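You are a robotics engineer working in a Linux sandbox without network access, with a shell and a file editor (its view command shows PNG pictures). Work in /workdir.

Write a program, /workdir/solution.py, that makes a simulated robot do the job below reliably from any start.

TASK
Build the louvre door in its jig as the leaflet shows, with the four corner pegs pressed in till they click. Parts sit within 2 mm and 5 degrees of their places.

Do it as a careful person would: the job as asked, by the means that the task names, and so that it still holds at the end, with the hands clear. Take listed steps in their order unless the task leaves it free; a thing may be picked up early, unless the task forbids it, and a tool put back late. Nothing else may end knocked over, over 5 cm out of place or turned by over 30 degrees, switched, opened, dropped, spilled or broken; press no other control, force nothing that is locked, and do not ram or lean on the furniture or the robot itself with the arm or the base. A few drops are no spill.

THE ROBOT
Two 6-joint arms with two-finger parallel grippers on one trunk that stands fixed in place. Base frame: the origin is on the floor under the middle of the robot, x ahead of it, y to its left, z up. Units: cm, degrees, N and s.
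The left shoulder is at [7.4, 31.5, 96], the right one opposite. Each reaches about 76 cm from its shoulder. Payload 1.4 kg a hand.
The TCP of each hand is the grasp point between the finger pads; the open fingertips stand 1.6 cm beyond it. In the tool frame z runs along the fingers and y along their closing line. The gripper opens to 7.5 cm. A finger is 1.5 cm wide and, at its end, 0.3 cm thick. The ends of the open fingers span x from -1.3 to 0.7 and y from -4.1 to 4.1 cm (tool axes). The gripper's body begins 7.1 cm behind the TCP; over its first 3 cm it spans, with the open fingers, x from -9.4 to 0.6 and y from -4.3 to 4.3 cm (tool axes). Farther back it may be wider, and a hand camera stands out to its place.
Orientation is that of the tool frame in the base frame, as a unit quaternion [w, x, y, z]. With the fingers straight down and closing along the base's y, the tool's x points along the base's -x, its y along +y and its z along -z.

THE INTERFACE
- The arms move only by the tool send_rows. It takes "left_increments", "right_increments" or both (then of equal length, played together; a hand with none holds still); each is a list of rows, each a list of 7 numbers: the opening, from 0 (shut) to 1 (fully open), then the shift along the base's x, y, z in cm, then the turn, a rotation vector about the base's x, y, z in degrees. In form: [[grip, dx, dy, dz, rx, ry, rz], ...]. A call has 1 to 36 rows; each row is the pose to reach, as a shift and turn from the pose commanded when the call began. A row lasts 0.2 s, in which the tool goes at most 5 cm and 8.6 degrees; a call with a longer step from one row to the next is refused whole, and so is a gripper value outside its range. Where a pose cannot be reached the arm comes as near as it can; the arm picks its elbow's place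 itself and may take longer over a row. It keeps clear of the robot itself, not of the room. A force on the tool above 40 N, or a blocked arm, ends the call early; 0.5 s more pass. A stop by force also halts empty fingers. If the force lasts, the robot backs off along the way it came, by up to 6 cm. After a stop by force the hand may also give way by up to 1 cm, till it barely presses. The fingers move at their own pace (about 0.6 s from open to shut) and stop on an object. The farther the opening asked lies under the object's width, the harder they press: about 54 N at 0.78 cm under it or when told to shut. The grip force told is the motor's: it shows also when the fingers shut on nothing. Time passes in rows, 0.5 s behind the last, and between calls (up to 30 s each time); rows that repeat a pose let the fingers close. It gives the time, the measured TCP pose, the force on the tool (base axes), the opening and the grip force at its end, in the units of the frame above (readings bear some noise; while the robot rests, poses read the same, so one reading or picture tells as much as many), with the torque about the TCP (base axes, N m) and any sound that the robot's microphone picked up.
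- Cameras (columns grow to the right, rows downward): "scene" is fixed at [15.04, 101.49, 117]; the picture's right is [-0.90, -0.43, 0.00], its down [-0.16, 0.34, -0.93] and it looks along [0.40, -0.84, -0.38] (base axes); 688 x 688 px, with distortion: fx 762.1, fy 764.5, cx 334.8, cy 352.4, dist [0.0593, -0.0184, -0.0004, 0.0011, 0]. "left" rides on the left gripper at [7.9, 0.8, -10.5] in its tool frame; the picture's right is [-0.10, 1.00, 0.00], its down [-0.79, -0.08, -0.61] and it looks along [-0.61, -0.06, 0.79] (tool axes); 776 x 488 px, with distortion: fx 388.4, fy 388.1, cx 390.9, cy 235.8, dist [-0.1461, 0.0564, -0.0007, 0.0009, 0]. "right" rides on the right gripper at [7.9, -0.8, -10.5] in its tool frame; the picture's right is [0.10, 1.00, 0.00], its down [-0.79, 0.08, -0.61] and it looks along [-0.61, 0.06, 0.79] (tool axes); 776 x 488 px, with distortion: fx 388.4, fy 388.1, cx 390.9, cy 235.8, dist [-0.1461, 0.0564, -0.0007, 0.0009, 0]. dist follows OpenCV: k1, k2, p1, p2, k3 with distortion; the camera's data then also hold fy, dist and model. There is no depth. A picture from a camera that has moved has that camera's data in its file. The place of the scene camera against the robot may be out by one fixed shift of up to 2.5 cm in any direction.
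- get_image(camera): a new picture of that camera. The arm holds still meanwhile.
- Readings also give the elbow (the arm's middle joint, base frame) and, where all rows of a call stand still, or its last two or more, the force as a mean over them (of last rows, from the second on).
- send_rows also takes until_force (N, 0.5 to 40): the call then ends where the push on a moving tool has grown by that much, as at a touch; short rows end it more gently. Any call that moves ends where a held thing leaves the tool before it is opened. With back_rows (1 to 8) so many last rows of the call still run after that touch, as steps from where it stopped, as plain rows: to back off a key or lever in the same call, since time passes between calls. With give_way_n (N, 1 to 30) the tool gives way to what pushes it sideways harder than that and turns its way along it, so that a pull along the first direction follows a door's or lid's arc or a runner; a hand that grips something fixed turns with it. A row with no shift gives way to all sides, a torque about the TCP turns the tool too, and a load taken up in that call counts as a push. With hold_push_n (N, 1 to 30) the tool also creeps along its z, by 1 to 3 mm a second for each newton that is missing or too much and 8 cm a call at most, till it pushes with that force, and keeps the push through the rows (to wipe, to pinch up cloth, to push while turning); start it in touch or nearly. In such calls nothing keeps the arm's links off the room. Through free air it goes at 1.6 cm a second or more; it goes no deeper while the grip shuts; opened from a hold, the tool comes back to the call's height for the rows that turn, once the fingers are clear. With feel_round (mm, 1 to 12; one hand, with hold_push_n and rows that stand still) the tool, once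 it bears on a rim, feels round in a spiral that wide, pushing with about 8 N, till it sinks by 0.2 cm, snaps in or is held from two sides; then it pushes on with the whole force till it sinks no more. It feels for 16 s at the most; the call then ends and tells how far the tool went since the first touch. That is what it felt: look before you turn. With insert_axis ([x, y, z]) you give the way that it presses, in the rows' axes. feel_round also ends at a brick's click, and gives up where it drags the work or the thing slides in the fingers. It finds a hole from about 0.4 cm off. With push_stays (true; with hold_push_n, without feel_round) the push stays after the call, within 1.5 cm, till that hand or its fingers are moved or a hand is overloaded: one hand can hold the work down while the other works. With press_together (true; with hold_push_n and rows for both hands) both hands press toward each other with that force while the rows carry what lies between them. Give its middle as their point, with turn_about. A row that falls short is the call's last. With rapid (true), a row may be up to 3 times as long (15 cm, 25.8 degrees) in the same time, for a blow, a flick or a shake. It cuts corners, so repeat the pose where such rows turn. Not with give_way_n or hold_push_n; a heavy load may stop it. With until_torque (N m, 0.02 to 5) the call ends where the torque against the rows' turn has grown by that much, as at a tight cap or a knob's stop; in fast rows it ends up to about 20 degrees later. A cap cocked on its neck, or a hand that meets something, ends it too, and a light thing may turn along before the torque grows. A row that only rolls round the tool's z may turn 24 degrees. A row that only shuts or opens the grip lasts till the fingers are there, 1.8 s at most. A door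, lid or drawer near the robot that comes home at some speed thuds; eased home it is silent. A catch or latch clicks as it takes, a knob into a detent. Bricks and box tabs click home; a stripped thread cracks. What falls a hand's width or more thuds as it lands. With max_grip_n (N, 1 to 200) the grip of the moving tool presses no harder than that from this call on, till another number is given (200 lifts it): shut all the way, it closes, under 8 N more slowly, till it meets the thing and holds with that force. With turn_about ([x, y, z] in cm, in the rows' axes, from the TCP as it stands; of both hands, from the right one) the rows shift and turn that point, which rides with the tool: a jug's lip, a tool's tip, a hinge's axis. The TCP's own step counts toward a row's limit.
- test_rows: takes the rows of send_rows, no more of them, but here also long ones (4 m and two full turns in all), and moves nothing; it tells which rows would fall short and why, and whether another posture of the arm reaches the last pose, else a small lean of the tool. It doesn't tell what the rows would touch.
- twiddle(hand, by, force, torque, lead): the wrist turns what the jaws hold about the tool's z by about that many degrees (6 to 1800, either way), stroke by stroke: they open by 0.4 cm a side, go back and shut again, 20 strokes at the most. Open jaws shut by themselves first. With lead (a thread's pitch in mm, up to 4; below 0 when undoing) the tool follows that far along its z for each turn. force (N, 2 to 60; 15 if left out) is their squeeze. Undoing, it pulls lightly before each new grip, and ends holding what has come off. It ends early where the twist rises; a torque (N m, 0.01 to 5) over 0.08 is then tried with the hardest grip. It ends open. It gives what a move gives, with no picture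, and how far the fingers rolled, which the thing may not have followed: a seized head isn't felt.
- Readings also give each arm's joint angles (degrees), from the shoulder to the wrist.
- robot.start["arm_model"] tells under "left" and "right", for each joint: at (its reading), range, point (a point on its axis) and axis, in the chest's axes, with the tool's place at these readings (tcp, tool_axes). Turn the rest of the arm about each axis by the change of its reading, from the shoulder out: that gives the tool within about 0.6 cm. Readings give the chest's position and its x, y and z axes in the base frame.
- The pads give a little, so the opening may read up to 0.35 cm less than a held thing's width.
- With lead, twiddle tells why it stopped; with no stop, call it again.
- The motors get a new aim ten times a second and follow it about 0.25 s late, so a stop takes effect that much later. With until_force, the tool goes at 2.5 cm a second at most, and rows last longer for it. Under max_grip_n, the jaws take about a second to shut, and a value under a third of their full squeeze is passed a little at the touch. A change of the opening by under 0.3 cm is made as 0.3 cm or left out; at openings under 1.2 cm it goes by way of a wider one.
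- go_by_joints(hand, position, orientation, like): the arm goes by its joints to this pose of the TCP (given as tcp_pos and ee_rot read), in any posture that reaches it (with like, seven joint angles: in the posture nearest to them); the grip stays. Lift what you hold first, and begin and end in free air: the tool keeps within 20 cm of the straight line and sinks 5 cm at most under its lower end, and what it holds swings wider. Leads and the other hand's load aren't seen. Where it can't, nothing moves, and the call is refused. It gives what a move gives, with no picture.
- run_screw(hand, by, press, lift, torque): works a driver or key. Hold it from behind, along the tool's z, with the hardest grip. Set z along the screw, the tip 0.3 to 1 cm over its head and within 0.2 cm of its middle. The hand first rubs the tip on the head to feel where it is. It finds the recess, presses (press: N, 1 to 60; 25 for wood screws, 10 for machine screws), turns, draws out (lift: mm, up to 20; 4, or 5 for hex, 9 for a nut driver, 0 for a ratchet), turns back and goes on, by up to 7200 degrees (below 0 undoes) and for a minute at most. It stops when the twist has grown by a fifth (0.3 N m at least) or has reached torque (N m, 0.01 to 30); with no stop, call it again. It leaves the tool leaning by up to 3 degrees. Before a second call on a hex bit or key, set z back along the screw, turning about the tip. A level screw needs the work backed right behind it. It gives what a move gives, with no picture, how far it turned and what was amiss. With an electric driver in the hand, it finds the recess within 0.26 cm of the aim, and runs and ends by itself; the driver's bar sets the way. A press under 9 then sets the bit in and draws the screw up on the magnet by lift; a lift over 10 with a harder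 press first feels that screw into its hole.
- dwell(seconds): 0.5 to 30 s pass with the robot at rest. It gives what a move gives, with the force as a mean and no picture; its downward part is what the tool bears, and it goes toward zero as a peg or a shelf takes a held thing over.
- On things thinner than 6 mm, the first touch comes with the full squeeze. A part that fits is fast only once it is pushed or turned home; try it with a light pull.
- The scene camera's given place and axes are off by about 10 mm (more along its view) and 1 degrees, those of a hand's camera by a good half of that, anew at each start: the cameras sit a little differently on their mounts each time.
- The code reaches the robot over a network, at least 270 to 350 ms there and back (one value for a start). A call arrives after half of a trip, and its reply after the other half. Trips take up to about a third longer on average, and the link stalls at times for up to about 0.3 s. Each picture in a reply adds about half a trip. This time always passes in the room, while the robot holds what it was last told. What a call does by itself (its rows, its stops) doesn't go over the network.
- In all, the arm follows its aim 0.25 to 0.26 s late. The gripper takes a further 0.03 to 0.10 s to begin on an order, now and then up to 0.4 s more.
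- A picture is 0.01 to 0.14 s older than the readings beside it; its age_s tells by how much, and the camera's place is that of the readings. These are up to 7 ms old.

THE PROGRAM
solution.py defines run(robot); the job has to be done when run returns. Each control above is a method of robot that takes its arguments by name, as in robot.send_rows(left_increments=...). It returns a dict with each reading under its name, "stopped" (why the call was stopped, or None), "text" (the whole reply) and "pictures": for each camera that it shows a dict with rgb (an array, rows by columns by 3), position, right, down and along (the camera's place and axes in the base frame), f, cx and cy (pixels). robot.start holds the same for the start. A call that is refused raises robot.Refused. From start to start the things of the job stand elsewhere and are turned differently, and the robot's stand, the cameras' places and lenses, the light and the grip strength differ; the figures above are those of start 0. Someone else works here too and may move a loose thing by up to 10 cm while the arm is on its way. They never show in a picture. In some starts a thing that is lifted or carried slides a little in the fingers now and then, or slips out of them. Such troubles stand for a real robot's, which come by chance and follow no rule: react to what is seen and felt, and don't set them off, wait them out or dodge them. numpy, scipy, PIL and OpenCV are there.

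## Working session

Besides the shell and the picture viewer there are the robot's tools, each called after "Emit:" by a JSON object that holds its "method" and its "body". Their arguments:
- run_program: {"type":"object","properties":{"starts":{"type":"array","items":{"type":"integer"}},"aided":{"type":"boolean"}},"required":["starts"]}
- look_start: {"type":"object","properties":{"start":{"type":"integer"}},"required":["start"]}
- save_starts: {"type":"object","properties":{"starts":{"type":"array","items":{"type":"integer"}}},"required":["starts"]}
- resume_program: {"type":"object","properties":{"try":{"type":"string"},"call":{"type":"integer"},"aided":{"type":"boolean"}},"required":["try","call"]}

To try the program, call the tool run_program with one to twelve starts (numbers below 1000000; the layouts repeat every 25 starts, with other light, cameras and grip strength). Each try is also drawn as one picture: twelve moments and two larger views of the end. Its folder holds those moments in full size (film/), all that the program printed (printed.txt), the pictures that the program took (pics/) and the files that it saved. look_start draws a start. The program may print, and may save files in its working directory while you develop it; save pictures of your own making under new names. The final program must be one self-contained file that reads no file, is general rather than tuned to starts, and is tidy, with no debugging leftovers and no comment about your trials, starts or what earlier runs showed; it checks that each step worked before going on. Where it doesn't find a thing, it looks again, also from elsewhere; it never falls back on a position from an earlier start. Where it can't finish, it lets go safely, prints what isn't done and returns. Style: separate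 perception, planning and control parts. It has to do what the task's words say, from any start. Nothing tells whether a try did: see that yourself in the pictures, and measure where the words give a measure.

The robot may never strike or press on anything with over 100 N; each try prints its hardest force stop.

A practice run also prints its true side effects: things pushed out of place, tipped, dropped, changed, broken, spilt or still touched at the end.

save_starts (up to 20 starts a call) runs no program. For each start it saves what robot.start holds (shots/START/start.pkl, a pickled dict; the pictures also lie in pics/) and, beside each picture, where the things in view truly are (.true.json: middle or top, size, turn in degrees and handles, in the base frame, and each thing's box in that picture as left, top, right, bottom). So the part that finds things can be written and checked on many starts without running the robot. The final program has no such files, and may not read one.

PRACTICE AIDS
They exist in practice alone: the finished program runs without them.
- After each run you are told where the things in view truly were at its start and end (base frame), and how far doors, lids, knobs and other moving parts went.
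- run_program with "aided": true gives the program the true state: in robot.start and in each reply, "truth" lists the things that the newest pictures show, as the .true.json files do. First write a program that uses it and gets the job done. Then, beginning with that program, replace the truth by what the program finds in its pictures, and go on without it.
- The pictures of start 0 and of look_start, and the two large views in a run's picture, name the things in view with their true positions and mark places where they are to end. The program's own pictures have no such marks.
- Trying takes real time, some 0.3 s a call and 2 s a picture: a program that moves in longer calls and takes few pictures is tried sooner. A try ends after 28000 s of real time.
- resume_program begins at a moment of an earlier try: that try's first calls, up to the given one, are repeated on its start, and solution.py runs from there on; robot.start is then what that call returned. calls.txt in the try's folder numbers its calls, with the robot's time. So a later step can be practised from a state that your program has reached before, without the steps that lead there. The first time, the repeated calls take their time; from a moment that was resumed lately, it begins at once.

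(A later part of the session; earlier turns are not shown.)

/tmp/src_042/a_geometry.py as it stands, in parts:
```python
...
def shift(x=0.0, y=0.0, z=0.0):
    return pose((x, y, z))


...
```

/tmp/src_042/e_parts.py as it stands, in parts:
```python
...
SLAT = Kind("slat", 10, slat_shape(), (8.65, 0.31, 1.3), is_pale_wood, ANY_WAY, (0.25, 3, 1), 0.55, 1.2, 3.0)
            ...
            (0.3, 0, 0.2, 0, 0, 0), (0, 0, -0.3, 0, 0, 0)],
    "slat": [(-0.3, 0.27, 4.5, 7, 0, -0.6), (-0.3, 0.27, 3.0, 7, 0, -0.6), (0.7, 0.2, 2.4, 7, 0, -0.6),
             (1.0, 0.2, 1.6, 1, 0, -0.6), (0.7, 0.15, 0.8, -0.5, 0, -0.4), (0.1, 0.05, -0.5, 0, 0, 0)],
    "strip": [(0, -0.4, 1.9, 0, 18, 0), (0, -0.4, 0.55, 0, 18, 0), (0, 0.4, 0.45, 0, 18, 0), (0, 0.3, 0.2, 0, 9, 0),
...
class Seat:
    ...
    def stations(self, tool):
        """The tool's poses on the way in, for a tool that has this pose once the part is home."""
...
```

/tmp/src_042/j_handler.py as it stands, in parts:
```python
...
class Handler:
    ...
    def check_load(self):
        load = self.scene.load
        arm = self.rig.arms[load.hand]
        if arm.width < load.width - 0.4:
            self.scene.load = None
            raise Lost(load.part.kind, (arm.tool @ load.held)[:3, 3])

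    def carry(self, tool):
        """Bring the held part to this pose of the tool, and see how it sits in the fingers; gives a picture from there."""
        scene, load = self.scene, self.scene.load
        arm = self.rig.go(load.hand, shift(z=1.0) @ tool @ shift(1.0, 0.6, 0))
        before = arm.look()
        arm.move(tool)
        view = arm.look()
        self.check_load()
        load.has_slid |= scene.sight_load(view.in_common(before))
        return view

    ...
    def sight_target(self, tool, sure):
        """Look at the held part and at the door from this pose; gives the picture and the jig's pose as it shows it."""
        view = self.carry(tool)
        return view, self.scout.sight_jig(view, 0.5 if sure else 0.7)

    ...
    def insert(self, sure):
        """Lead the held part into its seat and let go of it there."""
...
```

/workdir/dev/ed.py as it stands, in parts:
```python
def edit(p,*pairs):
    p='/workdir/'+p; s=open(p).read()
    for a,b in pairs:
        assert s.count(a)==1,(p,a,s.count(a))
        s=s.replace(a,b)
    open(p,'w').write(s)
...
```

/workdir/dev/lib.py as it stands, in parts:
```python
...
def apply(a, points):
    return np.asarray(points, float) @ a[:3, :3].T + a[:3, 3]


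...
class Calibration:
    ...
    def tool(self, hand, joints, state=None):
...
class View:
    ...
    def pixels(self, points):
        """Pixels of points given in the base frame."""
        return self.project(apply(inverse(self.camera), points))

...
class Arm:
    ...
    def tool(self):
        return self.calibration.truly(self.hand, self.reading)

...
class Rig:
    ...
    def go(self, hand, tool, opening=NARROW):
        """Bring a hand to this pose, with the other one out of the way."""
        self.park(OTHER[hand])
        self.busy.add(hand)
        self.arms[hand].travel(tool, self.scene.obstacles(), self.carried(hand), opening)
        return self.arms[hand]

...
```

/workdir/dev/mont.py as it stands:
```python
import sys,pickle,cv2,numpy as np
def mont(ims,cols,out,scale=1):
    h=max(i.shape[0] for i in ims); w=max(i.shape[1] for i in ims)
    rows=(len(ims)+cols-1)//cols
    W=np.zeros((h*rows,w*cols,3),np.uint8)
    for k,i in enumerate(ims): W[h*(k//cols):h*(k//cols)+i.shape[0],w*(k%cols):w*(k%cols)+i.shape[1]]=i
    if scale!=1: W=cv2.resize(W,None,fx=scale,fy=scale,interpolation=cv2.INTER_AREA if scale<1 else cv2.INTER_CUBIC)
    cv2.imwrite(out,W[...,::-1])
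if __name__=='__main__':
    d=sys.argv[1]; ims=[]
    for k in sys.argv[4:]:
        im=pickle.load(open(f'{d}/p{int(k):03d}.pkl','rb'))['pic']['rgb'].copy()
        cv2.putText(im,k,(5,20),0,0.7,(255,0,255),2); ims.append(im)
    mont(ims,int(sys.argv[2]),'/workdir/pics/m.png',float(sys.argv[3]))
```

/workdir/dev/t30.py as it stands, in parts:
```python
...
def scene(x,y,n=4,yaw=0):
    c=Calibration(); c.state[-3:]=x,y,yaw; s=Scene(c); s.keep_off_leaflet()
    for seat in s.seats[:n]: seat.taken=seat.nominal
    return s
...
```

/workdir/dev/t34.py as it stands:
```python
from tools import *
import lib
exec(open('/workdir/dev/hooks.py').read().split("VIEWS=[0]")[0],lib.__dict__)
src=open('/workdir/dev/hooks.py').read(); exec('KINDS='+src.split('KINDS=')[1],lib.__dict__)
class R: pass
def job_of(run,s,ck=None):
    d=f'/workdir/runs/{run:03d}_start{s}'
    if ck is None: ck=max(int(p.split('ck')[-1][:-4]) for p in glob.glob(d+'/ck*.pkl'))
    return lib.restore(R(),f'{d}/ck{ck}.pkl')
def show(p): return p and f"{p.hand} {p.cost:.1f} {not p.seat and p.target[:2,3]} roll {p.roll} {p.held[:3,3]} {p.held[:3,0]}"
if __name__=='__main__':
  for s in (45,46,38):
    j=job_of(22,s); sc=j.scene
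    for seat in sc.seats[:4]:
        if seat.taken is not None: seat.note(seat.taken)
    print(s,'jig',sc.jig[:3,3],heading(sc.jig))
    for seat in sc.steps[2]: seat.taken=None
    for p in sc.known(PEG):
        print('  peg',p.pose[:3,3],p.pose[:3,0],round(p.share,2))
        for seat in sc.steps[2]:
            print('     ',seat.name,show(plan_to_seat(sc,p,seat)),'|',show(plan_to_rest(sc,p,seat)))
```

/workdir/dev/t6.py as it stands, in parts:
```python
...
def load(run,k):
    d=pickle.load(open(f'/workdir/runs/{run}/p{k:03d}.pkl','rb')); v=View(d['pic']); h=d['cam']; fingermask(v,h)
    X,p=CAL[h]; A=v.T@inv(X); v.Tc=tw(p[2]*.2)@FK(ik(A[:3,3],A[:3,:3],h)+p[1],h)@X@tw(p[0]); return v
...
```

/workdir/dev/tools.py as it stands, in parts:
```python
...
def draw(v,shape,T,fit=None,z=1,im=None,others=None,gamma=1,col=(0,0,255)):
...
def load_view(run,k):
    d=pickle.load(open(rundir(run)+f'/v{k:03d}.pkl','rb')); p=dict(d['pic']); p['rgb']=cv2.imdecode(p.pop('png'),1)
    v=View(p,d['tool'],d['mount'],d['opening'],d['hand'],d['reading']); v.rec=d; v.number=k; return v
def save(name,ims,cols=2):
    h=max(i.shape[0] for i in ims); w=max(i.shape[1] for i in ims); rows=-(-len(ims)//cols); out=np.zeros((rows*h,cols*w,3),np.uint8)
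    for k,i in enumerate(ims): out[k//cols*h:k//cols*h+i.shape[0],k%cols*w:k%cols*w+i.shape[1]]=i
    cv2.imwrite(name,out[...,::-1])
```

```bash
cd /workdir && cat dev/sl2.py; cat dev/tr.sh dev/lg.sh; grep -n "CHECKPOINT\|== slat\|TROUBLE\|LOST" runs/042_start139/log.txt | sed -n 20,70p | cut -c1-170; ls runs/042_start139/ck*
```

```text
import re,sys,glob,numpy as np
np.set_printoptions(precision=2,suppress=True,linewidth=200,floatmode='fixed',sign=' ')
rows=[]
for d in [d for a in sys.argv[1:] for d in sorted(glob.glob(f'/workdir/runs/{a}*'))]:
    cur=None;att=[];held=None
    for l in open(d+'/log.txt'):
        if '] == ' in l:
            cur=l.split('== ')[1][:7]; hx=re.findall(r'-?\d+\.\d*',l.split('held')[-1])[3] if 'held' in l else 0; hand='left' if ' left cost' in l else 'right'
        if cur and cur.startswith('slat'):
            if ' held v' in l: held=np.array(re.findall(r'-?\d+\.\d*',l.split('[')[-1]),float)
            if 'above ' in l or 'station' in l:
                v=np.array(re.findall(r'-?\d+\.\d*',l.split(']',1)[1]),float)
                if 'above' in l: att.append([cur,[],held,float(hx),hand])
                att[-1][1].append(v)
            if 'DEPTH' in l: att[-1].append(float(l.split()[-2]))
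    A=[a for a in att if len(a[1])>4 and len(a)>5]
    if not A: continue
    S=np.array([a[1][:4] for a in A]); ok=np.array([a[5]<0.45 for a in A])
    print(d[-12:],len(A),'fail',(~ok).sum(),'held dx',np.mean([a[2][0] for a in A]).round(2),'al2',S[:,1,0].mean().round(2),'al4(ok)',S[ok,3,0].mean().round(2),'ac2',S[:,1,1].mean().round(2),'ac3',S[ok,2,1].mean().round(2),'late',(ok&(S[:,2,0]<0.1)).sum())
    if '139' not in d:
      for a,s,o in zip(A,S,ok):
        if not o: print('      ',a[0],a[3],a[4],'dx',a[2][0],'al',s[1:,0],'ac',s[1:,1],'dip',s[2:4,4],a[5])
#!/bin/bash
# troubles of a run: tr.sh RUN
for d in /workdir/runs/$(printf %03d $1)_start*; do echo "--- ${d##*/} clicks $(grep -c 'heard snap' $d/log.txt) slid $(grep -c SLID $d/log.txt)"; grep "TROUBLE\|LOST\|FAILED\|STOP\|NOTE" $d/log.txt | grep -v "heard snap" | sed 's/  */ /g' | cut -c1-110 | head -${2:-14}; done
#!/bin/bash
# brief log: lg.sh RUN START [from call] [to call] [extra pattern to hide]
awk -v a=${3:-0} -v b=${4:-99999} '{n=substr($1,2)+0; if(n>=a&&n<=b) print}' /workdir/runs/$(printf %03d $1)_start$2/log.txt | grep -v "${5:-station\|above\|at grip\|door v\|CHECK\|held v\|found slat\|found cover\|found rail\|stile \[}" | sed 's/np.float64//g; s/array//g; s/  */ /g' | cut -c1-170
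432:[697] TROUBLE the slat 2 does not go in
433:[697] == slat 2 left cost 0.4 to seat [31.27 27.47 76.42] roll 0 held [-3.  -0.   1.5] [ 1.   -0.    0.09]
452:[728] TROUBLE the slat 2 does not go in
453:[728] == slat 2 left cost 0.4 to seat [31.26 27.15 76.42] roll 0 held [-3.   0.   1.5] [ 1.   -0.    0.09]
472:[759] TROUBLE the slat 2 does not go in
473:[759] == slat 2 left cost 0.4 to seat [31.14 26.87 76.33] roll 0 held [-3.   0.   1.5] [ 1.   -0.    0.09]
491:[785] CHECKPOINT
492:[785] == slat 3 left cost 0.4 to seat [34.68 27.99 76.4 ] roll 0 held [-3.  -0.   1.5] [ 1.   -0.    0.09]
511:[814] TROUBLE the slat 3 does not go in
512:[814] == slat 3 left cost 0.4 to seat [34.26 27.72 76.48] roll 0 held [-3.   0.   1.5] [ 1.   -0.    0.09]
531:[843] TROUBLE the slat 3 does not go in
532:[843] == slat 3 left cost 0.4 to seat [34.21 27.39 76.44] roll 0 held [-3.   0.   1.5] [ 1.   -0.    0.09]
551:[873] TROUBLE the slat 3 does not go in
552:[873] == slat 3 left cost 0.4 to seat [34.15 26.96 76.43] roll 0 held [-3.   0.   1.5] [ 1.   -0.    0.09]
571:[904] TROUBLE the slat 3 does not go in
572:[904] == slat 3 left cost 0.4 to seat [34.18 26.58 76.39] roll 0 held [-3.   0.   1.5] [ 1.   -0.    0.09]
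590:[931] CHECKPOINT
591:[931] == slat 4 left cost 0.4 to seat [37.77 27.86 76.22] roll 0 held [-3.   0.   1.5] [ 1.   -0.    0.09]
610:[962] TROUBLE the slat 4 does not go in
611:[962] == slat 4 left cost 0.4 to seat [37.04 27.65 76.43] roll 0 held [-3.   0.   1.5] [ 1.   -0.    0.09]
630:[992] TROUBLE the slat 4 does not go in
631:[992] == slat 4 left cost 0.4 to seat [36.97 27.47 76.36] roll 0 held [-3.  -0.   1.5] [ 1.   -0.    0.09]
650:[1021] TROUBLE the slat 4 does not go in
651:[1021] == slat 4 left cost 0.4 to seat [36.64 27.12 76.39] roll 0 held [-3.   0.   1.5] [ 1.   -0.    0.09]
670:[1051] TROUBLE the slat 4 does not go in
671:[1051] == slat 4 left cost 0.4 to seat [36.37 27.11 76.13] roll 0 held [-3.  -0.   1.5] [ 1.   -0.    0.09]
689:[1077] CHECKPOINT
690:[1077] == slat 5 left cost 0.4 to seat [40.9  27.89 76.46] roll 0 held [-3.   0.   1.5] [ 1.   -0.    0.09]
708:[1102] CHECKPOINT
709:[1102] == slat 6 left cost 0.4 to seat [44.02 27.82 76.38] roll 0 held [-3.  -0.   1.5] [ 1.   -0.    0.09]
727:[1125] CHECKPOINT
728:[1125] == slat 7 left cost 0.4 to seat [47.13 27.75 76.43] roll 0 held [-3.   0.   1.5] [ 1.   -0.    0.09]
746:[1155] CHECKPOINT
747:[1155] == slat 8 left cost 0.4 to seat [50.22 27.71 76.45] roll 0 held [-3.   0.   1.5] [ 1.   -0.    0.09]
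766:[1185] TROUBLE the slat 8 does not go in
767:[1185] == slat 8 left cost 0.4 to seat [49.2  27.1  76.62] roll 0 held [-3.   0.   1.5] [ 1.   -0.    0.09]
786:[1218] TROUBLE the slat 8 does not go in
787:[1218] == slat 8 left cost 0.4 to seat [49.08 26.86 76.57] roll 0 held [-3.   0.   1.5] [ 1.   -0.    0.09]
805:[1245] CHECKPOINT
806:[1245] == slat 9 left cost 0.4 to seat [53.36 27.66 76.44] roll 0 held [-3.   0.   1.5] [ 1.   -0.    0.09]
851:[1275] CHECKPOINT
882:[1319] TROUBLE the left cover strip does not go in
888:[1327] LOST a cover strip was lost [43.93 28.38 85.64]
908:[1355] CHECKPOINT
933:[1382] CHECKPOINT
runs/042_start139/ck104.pkl
runs/042_start139/ck1077.pkl
runs/042_start139/ck1102.pkl
runs/042_start139/ck1125.pkl
runs/042_start139/ck1155.pkl
runs/042_start139/ck1245.pkl
runs/042_start139/ck1275.pkl
runs/042_start139/ck132.pkl
runs/042_start139/ck1355.pkl
runs/042_start139/ck1382.pkl
runs/042_start139/ck159.pkl
runs/042_start139/ck204.pkl
runs/042_start139/ck308.pkl
runs/042_start139/ck369.pkl
runs/042_start139/ck429.pkl
runs/042_start139/ck53.pkl
runs/042_start139/ck553.pkl
runs/042_start139/ck578.pkl
runs/042_start139/ck602.pkl
runs/042_start139/ck785.pkl
runs/042_start139/ck931.pkl
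```

```bash
cd /workdir && cat src/b_shapes.py
```

```text
# ======================================================================================
# Shapes: a part has its origin in its middle and its length along x
# ======================================================================================

BENCH, TRAY_TOP, JIG_FLOOR = 74.0, 74.9, 76.6
PANEL, DOOR_TOP, SLANT = 0.25, 2.8, 35.0
BOTH = (1, -1)


class Shape:
    """Edge samples and solid blocks of a rigid thing."""

    def __init__(self):
        self.points, self.tangents, self.blocks = np.zeros((0, 3)), np.zeros((0, 3)), Blocks()

    def add_edges(self, points, tangents):
        self.points = np.vstack([self.points, points])
        self.tangents = np.vstack([self.tangents, np.broadcast_to(tangents, np.shape(points))])

    def line(self, start, end, count):
        start, way = np.array(start, float), np.subtract(end, start)
        self.add_edges(start + np.outer(np.arange(1, count + 1) / (count + 1), way), way / np.linalg.norm(way))

    def circle(self, middle, radius, count=12):
        angles = np.arange(count) * 2 * np.pi / count
        self.add_edges(middle + radius * np.c_[np.cos(angles), np.sin(angles), 0 * angles],
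                       np.c_[-np.sin(angles), np.cos(angles), 0 * angles])

    def box(self, corner, opposite):
        self.blocks += Blocks.box(corner, opposite)

    def include(self, other, place):
        self.add_edges(apply(place, other.points), other.tangents @ place[:3, :3].T)
        self.blocks += other.blocks.moved(place)

    def edges(self, eye):
        return self.points, self.tangents


class PegShape(Shape):
    """A chamfered cylinder, whose outline depends on where it is seen from."""

    RADIUS, HALF, CHAMFER = 0.49, 1.5, 0.11

    def __init__(self):
        super().__init__()
        self.box((-self.HALF, -0.33, -0.33), (self.HALF, 0.33, 0.33))

    def edges(self, eye):
        outline, shoulder = Shape(), self.HALF - self.CHAMFER
        facing, graze = np.arctan2(eye[2], eye[1]), np.arccos(min(self.RADIUS / np.hypot(eye[1], eye[2]), 1))
        angles = facing + np.arange(20) * np.pi / 10
        radial = np.c_[0 * angles, np.cos(angles), np.sin(angles)]
        for end in BOTH:
            flank = self.RADIUS * np.array([0, np.cos(facing + end * graze), np.sin(facing + end * graze)])
            outline.line(flank - (shoulder, 0, 0), flank + (shoulder, 0, 0), 10)
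            axial = np.array([end, 0, 0])
            for reach, radius, face in ((shoulder, self.RADIUS, radial), (self.HALF, self.RADIUS - self.CHAMFER, axial)):
                ring = reach * axial + radius * radial
                seen = (((eye - ring) * face).sum(1) > 0) != (((eye - ring) * (radial + axial)).sum(1) > 0)
                seen |= face is axial and eye @ axial > 0.55 * np.linalg.norm(eye)
                outline.add_edges(ring[seen], np.cross([1, 0, 0], radial[seen]))
        return outline.points, outline.tangents


def jig_shape():
    """The origin is the middle of the jig's floor; x points away from the red corners."""
    shape, length, width, depth = Shape(), 16.1, 13.3, JIG_FLOOR - BENCH
    shape.box((-length, -width, -depth), (length, width, 0))
    shape.box((-10.75, -7.75, 0), (10.75, 7.75, PANEL))
    for e in BOTH:
        for x, y, z, count in ((length, width, 0, 24), (length, width, -depth, 20), (10.75, 7.75, PANEL, 12)):
            shape.line((-x, e * y, z), (x, e * y, z), count)
            shape.line((e * x, -y, z), (e * x, y, z), count - 4)
        for t in BOTH:
            shape.line((e * length, t * width, 0), (e * length, t * width, -depth), 3)
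            for z, bevel, sides in ((0, 0, 6), (0.79, 0, 2), (0.98, 0.21, 6)):
                x, y = 14.59 + bevel, 11.59 + bevel
                ring = [(10.37, y), (x, y), (x, 7.37), (15.78, 7.37), (15.78, 12.78), (10.37, 12.78), (10.37, y)]
                for a, b, count in zip(ring, ring[1:], (6, 6, 2, 8, 8, 2)[:sides]):
                    shape.line((e * a[0], t * a[1], z), (e * b[0], t * b[1], z), count)
                for corner in ((10.37, y), (x, 7.37)) if z else ():
                    shape.box((e * corner[0], t * corner[1], 0), (e * 15.78, t * 12.78, z))
    return shape


def stile_shape(side):
    """The slots open toward -y on the left stile (side 1), toward +y on the right one, and sink toward +x."""
    shape, slope = Shape(), np.tan(np.radians(SLANT))
    outer, inner, back = 1.8 * side, -1.8 * side, -1.0 * side
    shape.box((-14.5, -1.8, -1.4), (14.5, 1.8, -0.08))
    shape.box((-10.88, -1.8, -0.08), (10.88, 1.8, 1.32))
    shape.line((-10.88, outer, 1.38), (10.88, outer, 1.38), 24)
    for e in BOTH:
        shape.line((-14.5, e * 1.8, -1.4), (14.5, e * 1.8, -1.4), 16)
        for y in (outer, inner):
            shape.line((e * 10.88, y, 0), (e * 14.5, y, 0), 5)
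            shape.line((e * 10.88, y, 0), (e * 10.88, y, 1.4), 2)
            shape.line((e * 14.5, y, 0), (e * 14.5, y, -1.4), 2)
        for x, z in ((14.5, -1.4), (14.5, 0), (10.88, 0), (10.88, 1.4)):
            shape.line((e * x, -1.8, z), (e * x, 1.8, z), 6)
        shape.circle((e * 12.7, 0, -0.08), 0.5, 10)
        shape.circle((e * 8.0, 0, 1.32), 0.41, 8)
    for x in np.arange(-9, 10, 2.0):
        shape.line((x - 0.39, inner, 1.37), (x - 0.39, back, 1.37), 2)
        shape.line((x - 1.2, back, 1.38), (x - 0.39, back, 1.38), 1)
        shape.line((x - 0.39, inner, 1.4), (x + 0.5, inner, 1.4), 1)
        for wall in (x - 0.22, x + 0.57):
            shape.line((wall - 1.2 * slope, inner, 1.2), (wall + 0.8 * slope, inner, -0.8), 3)
    return shape


def rail_shape():
    shape = Shape()
    shape.box((-11.5, -1.8, 0), (11.5, 1.8, 1.4))
    shape.box((-7.88, -1.78, -1.4), (7.88, 1.78, 0))
    for e in BOTH:
        shape.line((-11.5, e * 1.8, 1.4), (11.5, e * 1.8, 1.4), 26)
        shape.line((-7.88, e * 1.78, -1.4), (7.88, e * 1.78, -1.4), 12)
        for x, z in ((11.5, 1.4), (11.5, 0), (7.88, -1.4)):
            shape.line((e * x, -1.8, z), (e * x, 1.8, z), 6)
        for y in (1.79, -1.79):
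            shape.line((e * 7.88, y, 0), (e * 11.5, y, 0), 4)
            shape.line((e * 7.88, y, 0), (e * 7.88, y, -1.4), 2)
            shape.line((e * 11.5, y, 0), (e * 11.5, y, 1.4), 2)
        shape.circle((e * 9.7, 0, 1.4), 0.5, 12)
    return shape


def slat_shape():
    """Seen edge-on, a slat's ends are told from what lies behind by where its long edges stop: they are sampled closely there."""
    shape, along = Shape(), 8.47 * np.sin(np.radians(np.linspace(-80, 80, 22)))
    for y, z in ((0.31, 1.11), (0.15, 1.3)):
        shape.box((-8.55, -y, -z), (8.55, y, z))
    for a, b in itertools.product(BOTH, BOTH):
        for y, z in ((0.31, 1.11), (0.15, 1.3)):
            shape.add_edges([(x, a * y, b * z) for x in along], (1, 0, 0))
        shape.line((a * 8.54, b * 0.31, -1.3), (a * 8.54, b * 0.31, 1.3), 5)
        shape.line((a * 8.65, -0.16, b * 1.18), (a * 8.65, 0.16, b * 1.18), 8)
        shape.line((a * 8.54, -0.16, b * 1.3), (a * 8.54, 0.16, b * 1.3), 4)
    return shape


def strip_shape():
    """The origin is the middle of the board; the dowels point down."""
    shape = Shape()
    shape.box((-10.8, -1.66, -0.42), (10.8, 1.66, 0.36))
    for e in BOTH:
        for z in (-0.42, 0.36):
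            shape.line((-10.8, e * 1.68, z), (10.8, e * 1.68, z), 14)
        for z in (-0.42, 0.42):
            shape.line((e * 10.8, -1.7, z), (e * 10.8, 1.7, z), 10)
        for y in (1.69, -1.69):
            shape.line((e * 10.8, y, -0.5), (e * 10.8, y, 0.42), 3)
        shape.circle((e * 8.0, 0, -1.44), 0.36, 8)
        shape.box((e * 8.0 - 0.25, -0.25, -1.44), (e * 8.0 + 0.25, 0.25, -0.42))
    return shape


def tray_shape():
    """The tray of the frame's parts; the origin is the middle of its peg holder."""
    shape = Shape()
    shape.box((-9.5, -1.18, -0.5), (9.5, 1.18, 0.5))
    shape.box((-16.5, -1.88, -1.4), (16.5, 27.16, -0.5))
    for e in BOTH:
        shape.line((-16.5, 12.64 + e * 14.52, -0.5), (16.5, 12.64 + e * 14.52, -0.5), 16)
        shape.line((e * 16.5, -1.88, -0.5), (e * 16.5, 27.16, -0.5), 16)
        shape.line((-9.5, e * 1.18, 0.5), (9.5, e * 1.18, 0.5), 14)
        shape.line((e * 9.5, -1.18, 0.5), (e * 9.5, 1.18, 0.5), 4)
        for x in (2.5, 7.5):
            shape.circle((e * x, 0, 0.5), 0.51, 10)
    return shape


FINGER_TIP, FINGER_FRONT, FINGER_REAR = 1.6, 0.6, -0.72
# Sections of a finger: place along the tool's z, rear edge along x, thickness.
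FINGER_SECTIONS = [(1.6, -0.72, 0.28), (-1.1, -3.0, 0.75), (-5.0, -6.4, 2.4), (-6.1, -9.4, 2.4)]


def gripper_pieces(opening):
    """Points whose convex hulls cover the fingers and the gripper's body, in the tool frame."""
    pieces = []
    for side in BOTH:
        rings = [np.array([(x, side * (opening / 2 + y), z) for x in (FINGER_FRONT, rear) for y in (0, thick)])
                 for z, rear, thick in FINGER_SECTIONS]
        pieces += [np.vstack([a, (a + b) / 2, b]) for a, b in zip(rings, rings[1:])]
    pieces.append(np.array(list(itertools.product((0.7, -9.4), np.linspace(-3.7, 3.7, 5), (-6.1, -7.1)))))
    pieces.append(np.array(list(itertools.product((0.3, -9.4), np.linspace(-4.5, 4.5, 5), (-7.1, -10.1)))))
    return pieces


def finger_shape(hand, opening):
    """The outlines of the fingers as the hand's camera sees them."""
    shape = Shape()
    for side in BOTH:
        def at(x, y, z):
            return x, side * SIDE[hand] * (opening / 2 + y), z

        front, tip = at(FINGER_FRONT, 0, FINGER_TIP), at(FINGER_FRONT, 0.278, FINGER_TIP)
        knee, rear = at(FINGER_FRONT, 0.753, -1.1), at(-0.726, 0, FINGER_TIP)
        shape.line(front, tip, 3)
        shape.line(tip, knee, 12)
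        shape.line(knee, at(FINGER_FRONT, 1.96, -4.0), 14)
        if opening > 2:
            shape.line(front, rear, 5)
            shape.line(rear, at(-4.17, 0.146, -2.5), 16)
        if side < 0 and opening > 4:
            shape.line(at(FINGER_FRONT, 0.5, -6.094), at(FINGER_FRONT, 2.2, -6.094), 8)
    return shape
```

```bash
cd /workdir && dev/lg.sh 42 139 578 700 NOTHING; python3 dev/sl2.py 042 041
```

```text
[578] door v157 n=388 s=0.89 [-0.03 -0.1 0.05 -0.1 -0.12 -0.05]
[578] in seat [(56, 0.92), (58, 0.94)]
[578] RESULT slat 10 v157 (56, 0.92, ([-0.03, 0.04, 0.02, 0.05, -0.01, 0.04]), (-0.01))
[578] CHECKPOINT
[578] == slat 1 left cost 0.4 to seat [28.5 28.09 76.35] roll 0 held [-3. -0. 1.5] [ 1. -0. 0.09]
[580] either 131 0.86 130 0.86 gain -2 [-0.11 0.19 0.14 0.98 0.09 0.19]
[580] part v158 131 0.86 [-0.12 0.2 0.11 0.99 0.25 0.2 ]
[583] at grip [ 0.02 0.15 -0.12 -0.2 -0.07 0.18]
[589] either 43 0.70 47 0.77 gain 6 [0.11 0.01 0.01 0.01 2.16 0.1 ]
[589] held v160 n=43 s=0.70 [-0.01 -0.01 -0.01 0.28 0.19 0.12] 
[589] door v160 n=105 s=0.90 [ 0.07 -0.04 0.05 -0.02 0.02 -0.06]
[590] above [-0.13 0.17 4.51 -0.25 7.18 -0.48]
[591] station [-0.36 0.16 3.14 -0.59 7.27 -0.66]
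[592] station [ 0.42 -0.12 2.46 -0.41 7.71 -0.67]
[593] station [ 0.33 -0.11 1.72 -0.31 2.7 -0.16]
[594] station [ 0.3 -0.18 0.86 -0.62 0.41 -0.21]
[595] station [ 0.12 -0.22 -0.18 -0.13 -0.29 -0.13]
[596] strained v161 n=50 s=0.96 [ 0.16 0.12 -0.02 0.04 -0.29 0.16]
[596] DEPTH slat 1 -0.09 0.01
[602] door v163 n=360 s=0.88 [ 0.18 -0.15 0.01 -0.03 0.11 0.11]
[602] in seat [(87, 0.88), (88, 0.85)]
[602] RESULT slat 1 v163 (87, 0.88, ([-0. , 0.05, 0.01, 0.04, -0.01, -0.04]), (-0.01))
[602] CHECKPOINT
[602] == slat 2 left cost 0.4 to seat [31.59 28.03 76.38] roll 0 held [-3. 0. 1.5] [ 1. -0. 0.09]
[604] either 122 0.80 120 0.79 gain -3 [-0.08 0.12 0.11 0.48 0.16 0.14]
[604] part v164 122 0.8 [-0.08 0.12 0.09 0.5 0.3 0.15]
[606] at grip [-0.02 0.1 -0.11 -0.19 -0.01 0.12]
[612] either 34 0.56 37 0.60 gain 4 [ 0.15 -0.01 0.03 0.21 1.27 0.18]
[612] held v166 n=34 s=0.56 [ 0.16 -0. 0.03 0.19 0.55 0.04] 
[612] door v166 n=189 s=0.88 [-0.01 0.06 0.08 0.04 0.11 -0.06]
[615] above [-0.24 0.23 4.48 -0.08 7.04 -0.46]
[616] station [-0.23 0.41 3.04 -0.06 6.76 -0.55]
[617] station [-0.17 0.15 2.65 -0.54 8.62 -0.36]
[618] station [ 0.01 -0.23 2.06 -0.77 2.86 0.15]
[619] station [ 0.02 -0.25 1.5 -0.65 0.78 0.21]
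[620] station [-0.05 -0.37 0.55 -0.73 0.1 0.51]
[621] strained v167 n=92 s=0.81 [ 0.12 0.16 -0.1 0.08 -0.35 0.1 ]
[621] DEPTH slat 2 0.66 0.86
[626] either 39 0.64 43 0.70 gain 6 [-0.26 0.02 0.18 0.65 2.88 -0.51]
[626] held v169 n=39 s=0.64 [-0.21 0.01 -0.01 0.5 0.21 -0.59] 
[636] laid v170 (133, 0.87, ([-0.36, 0.08, -0.05, 0.14, 0. , -0.03]))
[636] found slat [31.4 27.64 76.47] yaw 89 tilt 1 share 0.86
[636] TROUBLE the slat 2 does not go in
[636] == slat 2 left cost 0.4 to seat [31.4 27.64 76.47] roll 0 held [-3. 0. 1.5] [ 1. -0. 0.09]
[638] either 122 0.80 122 0.80 gain 0 [-0.02 -0.03 0.07 0.18 -0.08 -0.1 ]
[638] part v171 122 0.8 [-0.02 -0.02 0.06 0.17 -0.04 -0.09]
[641] at grip [-0.01 -0.05 0.04 -0.04 -0.11 -0.03]
[647] either 34 0.56 39 0.63 gain 7 [-0.01 -0. 0.13 0.25 3.03 0.07]
[647] held v173 n=34 s=0.56 [ 0.06 -0.01 -0. 0.39 0.18 0. ] 
[647] door v173 n=189 s=0.90 [-0.01 0.08 0.1 0.17 -0.03 0.07]
[648] above [-0.12 0.31 4.57 0.2 6.79 -0.73]
[649] station [-0.28 0.48 3.09 -0.07 7.21 -0.63]
[650] station [-0.25 0.14 2.7 -0.62 8.68 -0.56]
[651] station [-0.18 -0.24 2.12 -1. 3.23 0.03]
[652] station [-0.24 -0.39 1.65 -0.9 1.05 0.4 ]
[653] station [-0.36 -0.63 0.43 -1.32 0.54 0.2 ]
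[654] strained v174 n=94 s=0.90 [ 0.11 0.15 -0.09 0.01 -0.27 0.09]
[654] DEPTH slat 2 0.66 0.84
[659] either 40 0.66 43 0.72 gain 5 [-0.15 0.01 0.31 0.65 3.43 -0.49]
[659] held v176 n=40 s=0.66 [-0.09 0.02 0.02 0.45 0.44 -0.61] 
[665] laid v177 (51, 0.63, ([-0.15, 0.03, -0.02, 0.01, -0.01, 1.69]))
[665] found slat [31.4 27.49 76.53] yaw 90 tilt 1 share 0.62
[665] TROUBLE the slat 2 does not go in
[665] == slat 2 left cost 0.4 to seat [31.4 27.49 76.53] roll 0 held [-3. 0. 1.5] [ 1. -0. 0.09]
[667] either 125 0.82 125 0.82 gain 0 [-0.03 0.05 -0.13 0.19 -0.05 0.03]
[667] part v178 125 0.82 [-0.03 0.05 -0.11 0.2 -0.17 0.03]
[670] at grip [-0.02 -0.16 0.1 0.19 -0.09 0.35]
[676] either 41 0.67 44 0.72 gain 5 [ 0.13 -0. 0.48 -0.36 1.91 0.39]
[676] held v180 n=41 s=0.67 [ 0.14 0.02 0.07 -0.44 0.59 0.3 ] 
[676] door v180 n=186 s=0.87 [ 0.04 0.06 0.08 0.17 -0.03 0.02]
[678] above [-0.1 0.26 4.51 0.02 6.62 -0.83]
[679] station [-0.13 0.17 3.12 0.13 6.91 -0.29]
[680] station [ 0.03 -0.25 2.7 -0.55 8.01 -0.35]
[681] station [ 0.51 -0.23 1.88 -0.83 2. -0.39]
[682] station [ 0.4 -0.31 1.23 -0.77 -0.24 -0.4 ]
[683] station [ 0.41 -0.34 0.98 0.02 -1.31 -0.49]
[684] strained v181 n=110 s=0.94 [ 0.24 0.16 -0.18 0.11 -0.49 0.18]
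[684] DEPTH slat 2 1.27 1.53
[689] either 36 0.59 38 0.62 gain 3 [-0.15 0.02 -0.61 -0.34 -7.72 -0.3 ]
[689] held v183 n=36 s=0.59 [ 0. -0.01 -0. -0.46 -0.35 0.08] 
[697] laid v184 (89, 0.82, ([-0.01, 0.09, 0. , 0.41, 0.5 , -1.76]))
[697] found slat [31.27 27.47 76.42] yaw 89 tilt 2 share 0.80
[697] TROUBLE the slat 2 does not go in
[697] == slat 2 left cost 0.4 to seat [31.27 27.47 76.42] roll 0 held [-3. -0. 1.5] [ 1. -0. 0.09]
[699] either 137 0.90 137 0.90 gain 0 [-0.01 -0.02 -0.01 0.43 0.17 0.04]
[699] part v185 137 0.9 [-0.01 -0.02 -0.01 0.43 0.16 0.04]
042_start139 25 fail 15 held dx 0.08 al2 -0.22 al4(ok) 0.33 ac2 0.27 ac3 -0.1 late 3
042_start140 11 fail 1 held dx 0.07 al2 -0.26 al4(ok) 0.29 ac2 0.1 ac3 -0.11 late 5
       slat 4  1.0 left dx 0.05 al [-0.52 -0.29 -0.28] ac [-0.24 -0.50 -0.70] dip [ 9.37  3.64] 1.31
042_start153 10 fail 0 held dx -0.1 al2 -0.17 al4(ok) 0.14 ac2 0.03 ac3 -0.05 late 0
042_start158 8 fail 0 held dx -0.02 al2 -0.22 al4(ok) 0.15 ac2 0.01 ac3 -0.02 late 0
041_start135 12 fail 2 held dx -0.03 al2 -0.25 al4(ok) 0.31 ac2 0.24 ac3 0.09 late 0
       slat 4  -1.0 left dx -0.13 al [-0.31  0.07  0.17] ac [ 0.32 -0.01 -0.14] dip [ 8.14  2.79] 0.94
       slat 9  -1.0 left dx -0.3 al [-0.30  0.17  0.21] ac [ 0.28 -0.06 -0.13] dip [ 8.47  2.80] 1.05
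041_start136 10 fail 0 held dx -0.11 al2 -0.21 al4(ok) 0.3 ac2 0.01 ac3 -0.06 late 0
041_start137 10 fail 0 held dx -0.17 al2 -0.21 al4(ok) 0.37 ac2 0.14 ac3 -0.05 late 0
041_start138 10 fail 0 held dx -0.11 al2 -0.27 al4(ok) 0.18 ac2 -0.0 ac3 -0.13 late 0
```

```bash
cd /workdir && cat > /tmp/e.py <<'EOF'
import sys; sys.path.insert(0,'/workdir/dev')
from ed import *
edit('src/e_parts.py',
('''    "slat": [(-0.3, 0.27, 4.5, 7, 0, -0.6), (-0.3, 0.27, 3.0, 7, 0, -0.6), (0.7, 0.2, 2.4, 7, 0, -0.6),
             (1.0, 0.2, 1.6, 1, 0, -0.6), (0.7, 0.15, 0.8, -0.5, 0, -0.4), (0.1, 0.05, -0.5, 0, 0, 0)],''',
'''    "slat": [(-0.17, 0.27, 4.5, 7, 0, -0.6), (-0.17, 0.27, 3.0, 7, 0, -0.6), (0.7, 0.2, 2.45, 7, 0, -0.6),
             (0.7, -0.3, 2.35, 7, 0, -0.6), (1.0, 0.2, 1.6, 1, 0, -0.6), (0.7, 0.15, 0.8, -0.5, 0, -0.4),
             (0.1, 0.05, -0.5, 0, 0, 0)],'''))
edit('src/j_handler.py',
('''        arm = self.rig.go(load.hand, shift(z=1.0) @ tool @ shift(1.0, 0.6, 0))
''','''        arm = self.rig.go(load.hand, shift(z=1.0) @ tool @ shift(-1.2 if load.part.kind is SLAT else 1.0, 0.6, 0))
'''),
('''        arm = self.rig.arms[load.hand]
        for _ in range(1 if kind is SLAT else 2):  # a slat that hangs up swivels in the fingers, and has to be taken anew
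            view, jig = self.sight_target(shift(z=1.0) @ stations(scene.jig)[0], sure)
''','''        arm = self.rig.arms[load.hand]
        aside = shift(-1.8 * (kind is SLAT))  # a slat's pale end is seen best against the dark panel
        for _ in range(1 if kind is SLAT else 2):  # a slat that hangs up swivels in the fingers, and has to be taken anew
            view, jig = self.sight_target(shift(z=1.0) @ stations(scene.jig)[0] @ aside, sure)
'''))
EOF
python3 /tmp/e.py && dev/res.sh 42 139 602 "" && grep -n "def shift" -A3 src/a_geometry.py
```

```text
47:def shift(x=0.0, y=0.0, z=0.0):
48-    return pose((x, y, z))
49-
50-
```

Emit:
{"method": "resume_program", "body": {"try": "042_start139", "call": 602, "aided": true}}

```text
start 139: the program ran to its end; ended at 1552 s after 280 calls; force stops 0; side effects: none; picture: runs/043_start139/film.png
truly, at the start (base frame, cm): louvre jig middle [42.5, -1.0, 75.8], turned -90.0 degrees; left slotted stile middle [43.4, -21.2, 76.3], turned -95.0 degrees; lapped rail middle [39.5, -35.2, 76.3], turned -6.0 degrees; cover strip middle [40.7, 45.2, 76.0], turned -92.0 degrees; right slotted stile middle [42.9, -27.6, 76.3], turned -95.0 degrees; lapped rail middle [41.8, -40.6, 76.3], turned -5.0 degrees; cover strip middle [40.6, 39.4, 76.0], turned -92.0 degrees; louvre slat middle [26.3, 27.9, 76.4], turned -92.0 degrees; louvre slat middle [29.4, 27.8, 76.4], turned -92.0 degrees; louvre slat middle [32.5, 27.7, 76.4], turned -92.0 degrees; louvre slat middle [35.6, 27.6, 76.4], turned -92.0 degrees; louvre slat middle [38.7, 27.5, 76.4], turned -92.0 degrees; louvre slat middle [41.8, 27.4, 76.4], turned -92.0 degrees; louvre slat middle [44.9, 27.3, 76.4], turned -92.0 degrees;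 louvre slat middle [48.0, 27.3, 76.4], turned -92.0 degrees; louvre slat middle [51.1, 27.2, 76.4], turned -92.0 degrees
truly, at the end (base frame, cm): louvre jig middle [40.9, -0.9, 75.8], turned -89.0 degrees; left slotted stile middle [40.8, 8.8, 78.0], turned -89.0 degrees; lapped rail middle [53.6, -0.7, 78.0], turned 91.0 degrees; cover strip middle [41.1, -10.6, 79.4], turned -89.0 degrees; right slotted stile middle [41.1, -10.6, 78.0], turned -89.0 degrees; lapped rail middle [28.2, -1.1, 78.0], turned 91.0 degrees; cover strip middle [40.8, 8.8, 79.4], turned -89.0 degrees; louvre slat middle [31.9, -1.1, 78.2], turned -89.0 degrees; louvre slat middle [49.9, -0.8, 78.2], turned -89.0 degrees; louvre slat middle [47.9, -0.9, 78.2], turned -89.0 degrees; louvre slat middle [45.9, -0.9, 78.2], turned -89.0 degrees; louvre slat middle [43.9, -0.9, 78.2], turned -89.0 degrees; louvre slat middle [41.9, -0.9, 78.2], turned -89.0 degrees; louvre slat middle [39.9, -1.0, 78.2], turned -89.0 degrees; louvre slat middle [37.9, -0.9, 78.2], turned -89.0 degrees; louvre slat middle [35.9, -1.1, 78.2], turned -89.0 degrees
```

```bash
cd /workdir && python3 dev/sl2.py 043; dev/tr.sh 43; grep "held v\|DEPTH" runs/043_start139/log.txt | cut -c1-120
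```

```text
043_start139 8 fail 0 held dx 0.01 al2 -0.05 al4(ok) 0.31 ac2 0.07 ac3 -0.06 late 0
--- 043_start139 clicks 0 slid 4
[612]     held v2 n=34 s=0.56 [ 0.   -0.01 -0.01  0.17 -0.02  0.07] 
[621]    DEPTH slat 2 0.12 0.18
[638]     held v8 n=49 s=0.80 [ 0.04  0.02 -0.01 -0.12  3.    0.08] SLID
[648]    DEPTH slat 3 0.31 0.4
[664]     held v14 n=45 s=0.73 [ 0.03 -0.01 -0.01  0.01 -0.    0.24] 
[672]    DEPTH slat 4 0.13 0.28
[689]     held v20 n=50 s=0.82 [ 0.09 -0.01  0.05 -0.02  2.84  0.17] SLID
[699]    DEPTH slat 5 0.24 0.33
[715]     held v26 n=45 s=0.74 [ 0.05 -0.    0.11  0.02  2.73  0.15] SLID
[724]    DEPTH slat 6 0.07 0.08
[740]     held v32 n=36 s=0.59 [-0.06 -0.01 -0.    0.16  0.03  0.01] 
[749]    DEPTH slat 7 0.09 0.15
[766]     held v38 n=37 s=0.60 [ 0.02  0.01 -0.    0.49  0.38  0.08] 
[774]    DEPTH slat 8 -0.1 0.02
[793]     held v44 n=49 s=0.80 [-0.11  0.02  0.04 -0.13  3.23  0.08] SLID
[804]    DEPTH slat 9 0.32 0.42
[829]     held v53 n=19 s=0.90 [ 0.28 -0.07  0.05 -0.01  0.26  0.43] 
[837]    DEPTH left cover strip 0.74 0.89
[842]     held v56 n=19 s=0.90 [ 0.01  0.    0.01  0.   -0.11 -0.09] 
[851]    DEPTH left cover strip 0.07 0.15
[866]     held v61 n=46 s=0.87 [ 0.28  0.03 -0.06  0.04 -1.    0.34] 
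[875]    DEPTH right cover strip 0.06 0.08
```

```bash
cd /workdir && cat dev/t73.py; cat dev/tools.py | head -60; dev/lg.sh 43 139 600 680 NOTHING
```

```text
from t34 import *
# zoom on the held slat's visible end with the model drawn: run:start:view (held as known AFTER that view = next view's record)
ims=[]
for a in sys.argv[1:]:
    r,s,k,n=map(int,a.split(':')); v=load_view((r,s),k)
    held=pickle.load(open(f'/workdir/runs/{r:03d}_start{s}/v{n:03d}.pkl','rb'))['load']
    T=v.tool@held; z=6
    im=draw(v,SLAT.shape,T,z=z)
    e=max((1,-1),key=lambda e:apply(held,(e*8.6,0,0))[0])
    c=(v.pixels(apply(T,np.array([e*8.6,0,0])))*z).round().astype(int)
    i=im[max(0,c[1]-250):max(0,c[1]-250)+480,c[0]-200:c[0]+200].copy(); cv2.putText(i,a,(5,470),0,.7,(255,0,255),2); ims.append(i)
save('/tmp/a.png',ims,4)
import sys,pickle,glob,json,time
sys.path.insert(0,'/workdir/dev')
from lib import *
import lib
from mont import mont
np.set_printoptions(precision=2,suppress=True,linewidth=200)
def q2R(q): return Rotation.from_quat([q[1],q[2],q[3],q[0]]).as_matrix()
def start(s): return pickle.load(open(f'/workdir/shots/{s}/start.pkl','rb'))
def given_mount(st,h): return inverse(pose(st[h+'_tcp_pos'],q2R(st[h+'_ee_rot'])))@picture_pose(st['pictures'][h])
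def draw(v,shape,T,fit=None,z=1,im=None,others=None,gamma=1,col=(0,0,255)):
    if im is None:
        im=v.rgb if gamma==1 else (255*(v.rgb/255.)**gamma).astype(np.uint8)
        im=cv2.resize(im,None,fx=z,fy=z,interpolation=cv2.INTER_CUBIC)
    seen,pts,px,al=visible_edges(v,shape,T,others)
    hit=dict(zip(fit.seen,fit.hits)) if fit is not None else None
    for i,p,t,fr in zip(seen,(px+.5)*z-.5,al*max(2,z),v.free[v.indices(px)]):
        if not fr: continue
        c=col if hit is None or hit.get(i,False) else (255,0,255)
        cv2.line(im,tuple(((p-t)*16).astype(int)),tuple(((p+t)*16).astype(int)),c,1,cv2.LINE_AA,4)
    return im
def fit_params(items,P,keys,reach=3,iters=6,verbose=True):
    """items: dicts with view, build(P), pose, guess, cov, others."""
    for it in range(iters):
        H=np.eye(len(keys))*2.;b=np.zeros(len(keys))
        for d in items:
            v=d['view'];S=d['build'](P)
            f=refine_pose(v,S,d['pose'],d['guess'],d['cov'],d.get('others'),(reach,)); d['pose']=T=f.pose; d['fit']=f
            seen,pts,px,al=visible_edges(v,S,T,d.get('others')); k=v.free[v.indices(px)]; seen,pts,px,al=seen[k],pts[k],px[k],al[k]
            if len(seen)<6: continue
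            n,off,st=edge_peaks(v,px,al,reach); ap=np.sqrt(st)*np.exp(-.5*(off/(reach*.5))**2); j=ap.argmax(1); r=np.arange(len(j)); e=off[r,j]
            w=(ap[r,j]>1e-3)/(1+(e/(reach/3))**2)**2
            eye=(inverse(T)@v.camera)[:3,3]
            Jp=np.stack([((v.pixels(apply(T@from_twist(s),pts))-px)*n).sum(1) for s in np.eye(6)*.01],1)/.01
            Jm=np.stack([((v.pixels(apply(T,d['build']({**P,k:P[k]+.01}).edges(eye)[0][seen]))-px)*n).sum(1) for k in keys],1)/.01
            K0=np.linalg.inv(d['cov']); A=Jp.T@(Jp*w[:,None])+K0; B=Jp.T@(Jm*w[:,None]); K=np.linalg.solve(A,B)
            H+=Jm.T@(Jm*w[:,None])-B.T@K; b+=Jm.T@(w*e)-K.T@(Jp.T@(w*e)-K0@to_twist(inverse(d['guess'])@T))
        for k,x in zip(keys,np.linalg.solve(H,b)): P[k]+=float(x)
    if verbose: print({k:round(P[k],3) for k in keys},'share',np.mean([d['fit'].share for d in items]).round(2))

def fit_groups(groups,P,keys,reach=3,iters=6,prior=2.):
    """groups: dicts with pose, guess, cov, looks=[(view, build, others)]"""
    n=len(keys)
    for it in range(iters):
        H=np.eye(n)*prior;b=np.zeros(n);back=[];res=[]
        for g in groups:
            T=g['pose'];K0=np.linalg.inv(g['cov']);A=K0.copy();B=np.zeros((6,n));a=-K0@to_twist(inverse(g['guess'])@T)
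            for v,build,others in g['looks']:
                S=build(P); seen,pts,px,al=visible_edges(v,S,T,others); k=v.free[v.indices(px)]; seen,pts,px,al=seen[k],pts[k],px[k],al[k]
                if len(seen)<6: continue
                nn,off,st=edge_peaks(v,px,al,reach); ap=np.sqrt(st)*np.exp(-.5*(off/(reach*.5))**2); j=ap.argmax(1); r=np.arange(len(j)); e=off[r,j]
                ok=ap[r,j]>1e-3; w=ok/(1+(e/(reach/3))**2)**2; res.append(np.where(ok,e,9))
                eye=(inverse(T)@v.camera)[:3,3]
                Jp=np.stack([((v.pixels(apply(T@from_twist(s),pts))-px)*nn).sum(1) for s in np.eye(6)*.01],1)/.01
                Jm=np.stack([((v.pixels(apply(T,build({**P,k:P[k]+.01}).edges(eye)[0][seen]))-px)*nn).sum(1) for k in keys],1)/.01 if n else np.zeros((len(e),0))
                A+=Jp.T@(Jp*w[:,None]);B+=Jp.T@(Jm*w[:,None]);a+=Jp.T@(w*e);H+=Jm.T@(Jm*w[:,None]);b+=Jm.T@(w*e)
            K=np.linalg.solve(A,B);H-=B.T@K;b-=K.T@a;back.append((np.linalg.solve(A,a),K))
        d=np.linalg.solve(H,b)
        for k,x in zip(keys,d): P[k]+=float(x)
        for g,(x,K) in zip(groups,back): g['pose']=g['pose']@from_twist(x-K@d)
    e=np.concatenate(res); sd=np.sqrt(np.diag(np.linalg.inv(H)))
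[602] CHECKPOINT
[602] == slat 2 left cost 0.4 to seat [31.59 28.03 76.38] roll 0 held [-3. 0. 1.5] [ 1. -0. 0.09]
[604] either 120 0.79 120 0.79 gain 0 [-0.13 0.12 0.13 0.55 -0.02 0.09]
[604] part v0 120 0.79 [-0.14 0.12 0.11 0.55 0.14 0.1 ]
[606] at grip [-0.01 0.04 -0.09 -0.32 -0.24 0.06]
[612] either 34 0.56 42 0.69 gain 13 [ 0.06 -0.01 0.18 -0. 2.76 0.13]
[612] held v2 n=34 s=0.56 [ 0. -0.01 -0.01 0.17 -0.02 0.07] 
[612] door v2 n=203 s=0.89 [-0.15 -0.11 0.05 0.13 -0.01 0.14]
[614] above [-0.01 0.25 4.52 -0.3 7.01 -0.89]
[615] station [-0.07 0.06 3.12 -0.82 7.35 -0.74]
[616] station [ 0.29 -0. 2.66 -0.69 8.01 -0.78]
[617] station [ 0.32 -0.03 2.56 0.1 8.26 -0.71]
[618] station [ 0.15 0.01 1.72 -0.54 2.95 -0.37]
[619] station [ 0.04 0.03 1. -0.42 1.03 -0.27]
[620] station [ 0.03 -0.09 -0.03 -0.34 0.3 -0.32]
[621] strained v3 n=102 s=0.90 [ 0.02 0.1 -0.04 0.03 -0.28 0.03]
[621] DEPTH slat 2 0.12 0.18
[627] door v5 n=447 s=0.91 [0.03 0.02 0.02 0.13 0.06 0.02]
[627] in seat [(63, 0.95), (67, 0.97)]
[627] RESULT slat 2 v5 (63, 0.95, ([-0.01, 0.04, 0.02, 0.06, -0. , -0.01]), (0.01))
[627] CHECKPOINT
[627] == slat 3 left cost 0.4 to seat [34.68 27.99 76.4 ] roll 0 held [-3. -0. 1.5] [ 1. -0. 0.09]
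[629] either 120 0.79 119 0.78 gain -2 [-0.12 0.12 0.16 0.3 -0.14 0.21]
[629] part v6 120 0.79 [-0.13 0.12 0.12 0.29 0.09 0.22]
[632] at grip [ 0.04 -0.07 0.02 -0.03 0.04 0.17]
[638] either 36 0.59 49 0.80 gain 21 [ 0.04 0.02 -0.01 -0.12 3. 0.08]
[638] held v8 n=49 s=0.80 [ 0.04 0.02 -0.01 -0.12 3. 0.08] SLID
[638] door v8 n=294 s=0.91 [-0.13 -0.01 0.09 0.19 -0.11 0.12]
[641] above [ 0.02 0.27 4.48 0.16 7.18 -0.56]
[642] station [-0.01 0.01 3.24 -0.23 6.98 -0.59]
[643] station [ 0.28 -0.05 2.67 -0.34 7.62 -0.58]
[644] station [ 0.34 -0.1 2.53 0.22 7.96 -0.49]
[645] station [ 0.19 -0.06 1.67 -0.12 2.79 -0.07]
[646] station [ 0.15 -0.08 0.96 -0.35 0.93 -0.15]
[647] station [ 0.1 -0.13 0.18 0.22 0.05 -0.27]
[648] strained v9 n=182 s=0.91 [ 0.04 0.06 -0.03 -0.07 -0.21 -0.09]
[648] DEPTH slat 3 0.31 0.4
[654] door v11 n=525 s=0.90 [0.01 0.01 0. 0. 0.09 0. ]
[654] in seat [(65, 0.97), (68, 0.99)]
[654] RESULT slat 3 v11 (65, 0.97, ([-0.02, 0.04, 0.02, -0.14, 0.02, -0.05]), (0.01))
[654] CHECKPOINT
[654] == slat 4 left cost 0.4 to seat [37.77 27.86 76.22] roll 0 held [-3. 0. 1.5] [ 1. -0. 0.09]
[656] either 98 0.64 98 0.64 gain 0 [-0.02 0.12 0.17 0.05 -0.26 0.09]
[656] part v12 98 0.64 [-0.02 0.12 0.07 0.02 -0.26 0.09]
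[658] at grip [-0.02 0.01 -0.07 0.03 -0.06 -0.04]
[664] either 45 0.73 51 0.84 gain 10 [-0.01 -0.01 -0.33 0.06 -2.81 0.25]
[664] held v14 n=45 s=0.73 [ 0.03 -0.01 -0.01 0.01 -0. 0.24] 
[664] door v14 n=409 s=0.90 [-0.1 -0.04 0.07 0.14 -0.01 0.05]
[665] above [ 0.03 0.26 4.43 0.22 6.8 -0.33]
[666] station [-0.06 0.08 3.24 -0.07 7.14 -0.68]
[667] station [ 0.3 -0.12 2.79 -0.32 7.5 -0.33]
[668] station [ 0.32 -0.13 2.62 0.29 8.09 -0.26]
[669] station [ 0.12 -0.04 1.62 -0.16 2.7 -0.16]
[670] station [ 0.09 -0.09 1.07 0.07 0.88 -0.1 ]
[671] station [ 0.13 -0.1 0.02 0.12 -0.03 -0.12]
[672] strained v15 n=272 s=0.87 [ 0.05 0.03 -0.09 0.03 -0.28 -0.06]
[672] DEPTH slat 4 0.13 0.28
[678] door v17 n=612 s=0.92 [ 0.05 0.07 -0. 0.08 0.03 0.02]
[678] in seat [(64, 1.0), (65, 1.0)]
[678] RESULT slat 4 v17 (64, 1.0, ([-0.02, 0.03, 0.02, -0.26, 0.07, -0.1 ]), (0.02))
[678] CHECKPOINT
[678] == slat 5 left cost 0.4 to seat [40.9 27.89 76.46] roll 0 held [-3. 0. 1.5] [ 1. -0. 0.09]
[680] either 122 0.80 121 0.80 gain -2 [-0.13 0.13 0.13 0.26 0.01 0.13]
[680] part v18 122 0.8 [-0.14 0.13 0.11 0.28 0.1 0.12]
```

```bash
cd /workdir/dev && cat > t75.py <<'EOF'
from t34 import *
ims=[]
for a in sys.argv[1:]:
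    r,s,k,n=map(int,a.split(':')); v=load_view((r,s),k)
    held=pickle.load(open(f'/workdir/runs/{r:03d}_start{s}/v{n:03d}.pkl','rb'))['load']
    T=v.tool@held; z=4
    for im in (cv2.resize(v.rgb,None,fx=z,fy=z,interpolation=cv2.INTER_CUBIC),draw(v,SLAT.shape,T,z=z)):
        e=max((1,-1),key=lambda e:apply(held,(e*8.6,0,0))[0])
        c=(v.pixels(apply(T,np.array([e*8.6,0,0])))*z).round().astype(int)
        i=im[max(0,c[1]-100):max(0,c[1]-100)+900,c[0]-130:c[0]+130].copy(); cv2.putText(i,a,(5,20),0,.7,(255,0,255),2); ims.append(i)
save('/tmp/a.png',ims,6)
EOF
python3 t75.py 43:139:2:3 43:139:8:9 43:139:14:15
```

```text
(no output)
```

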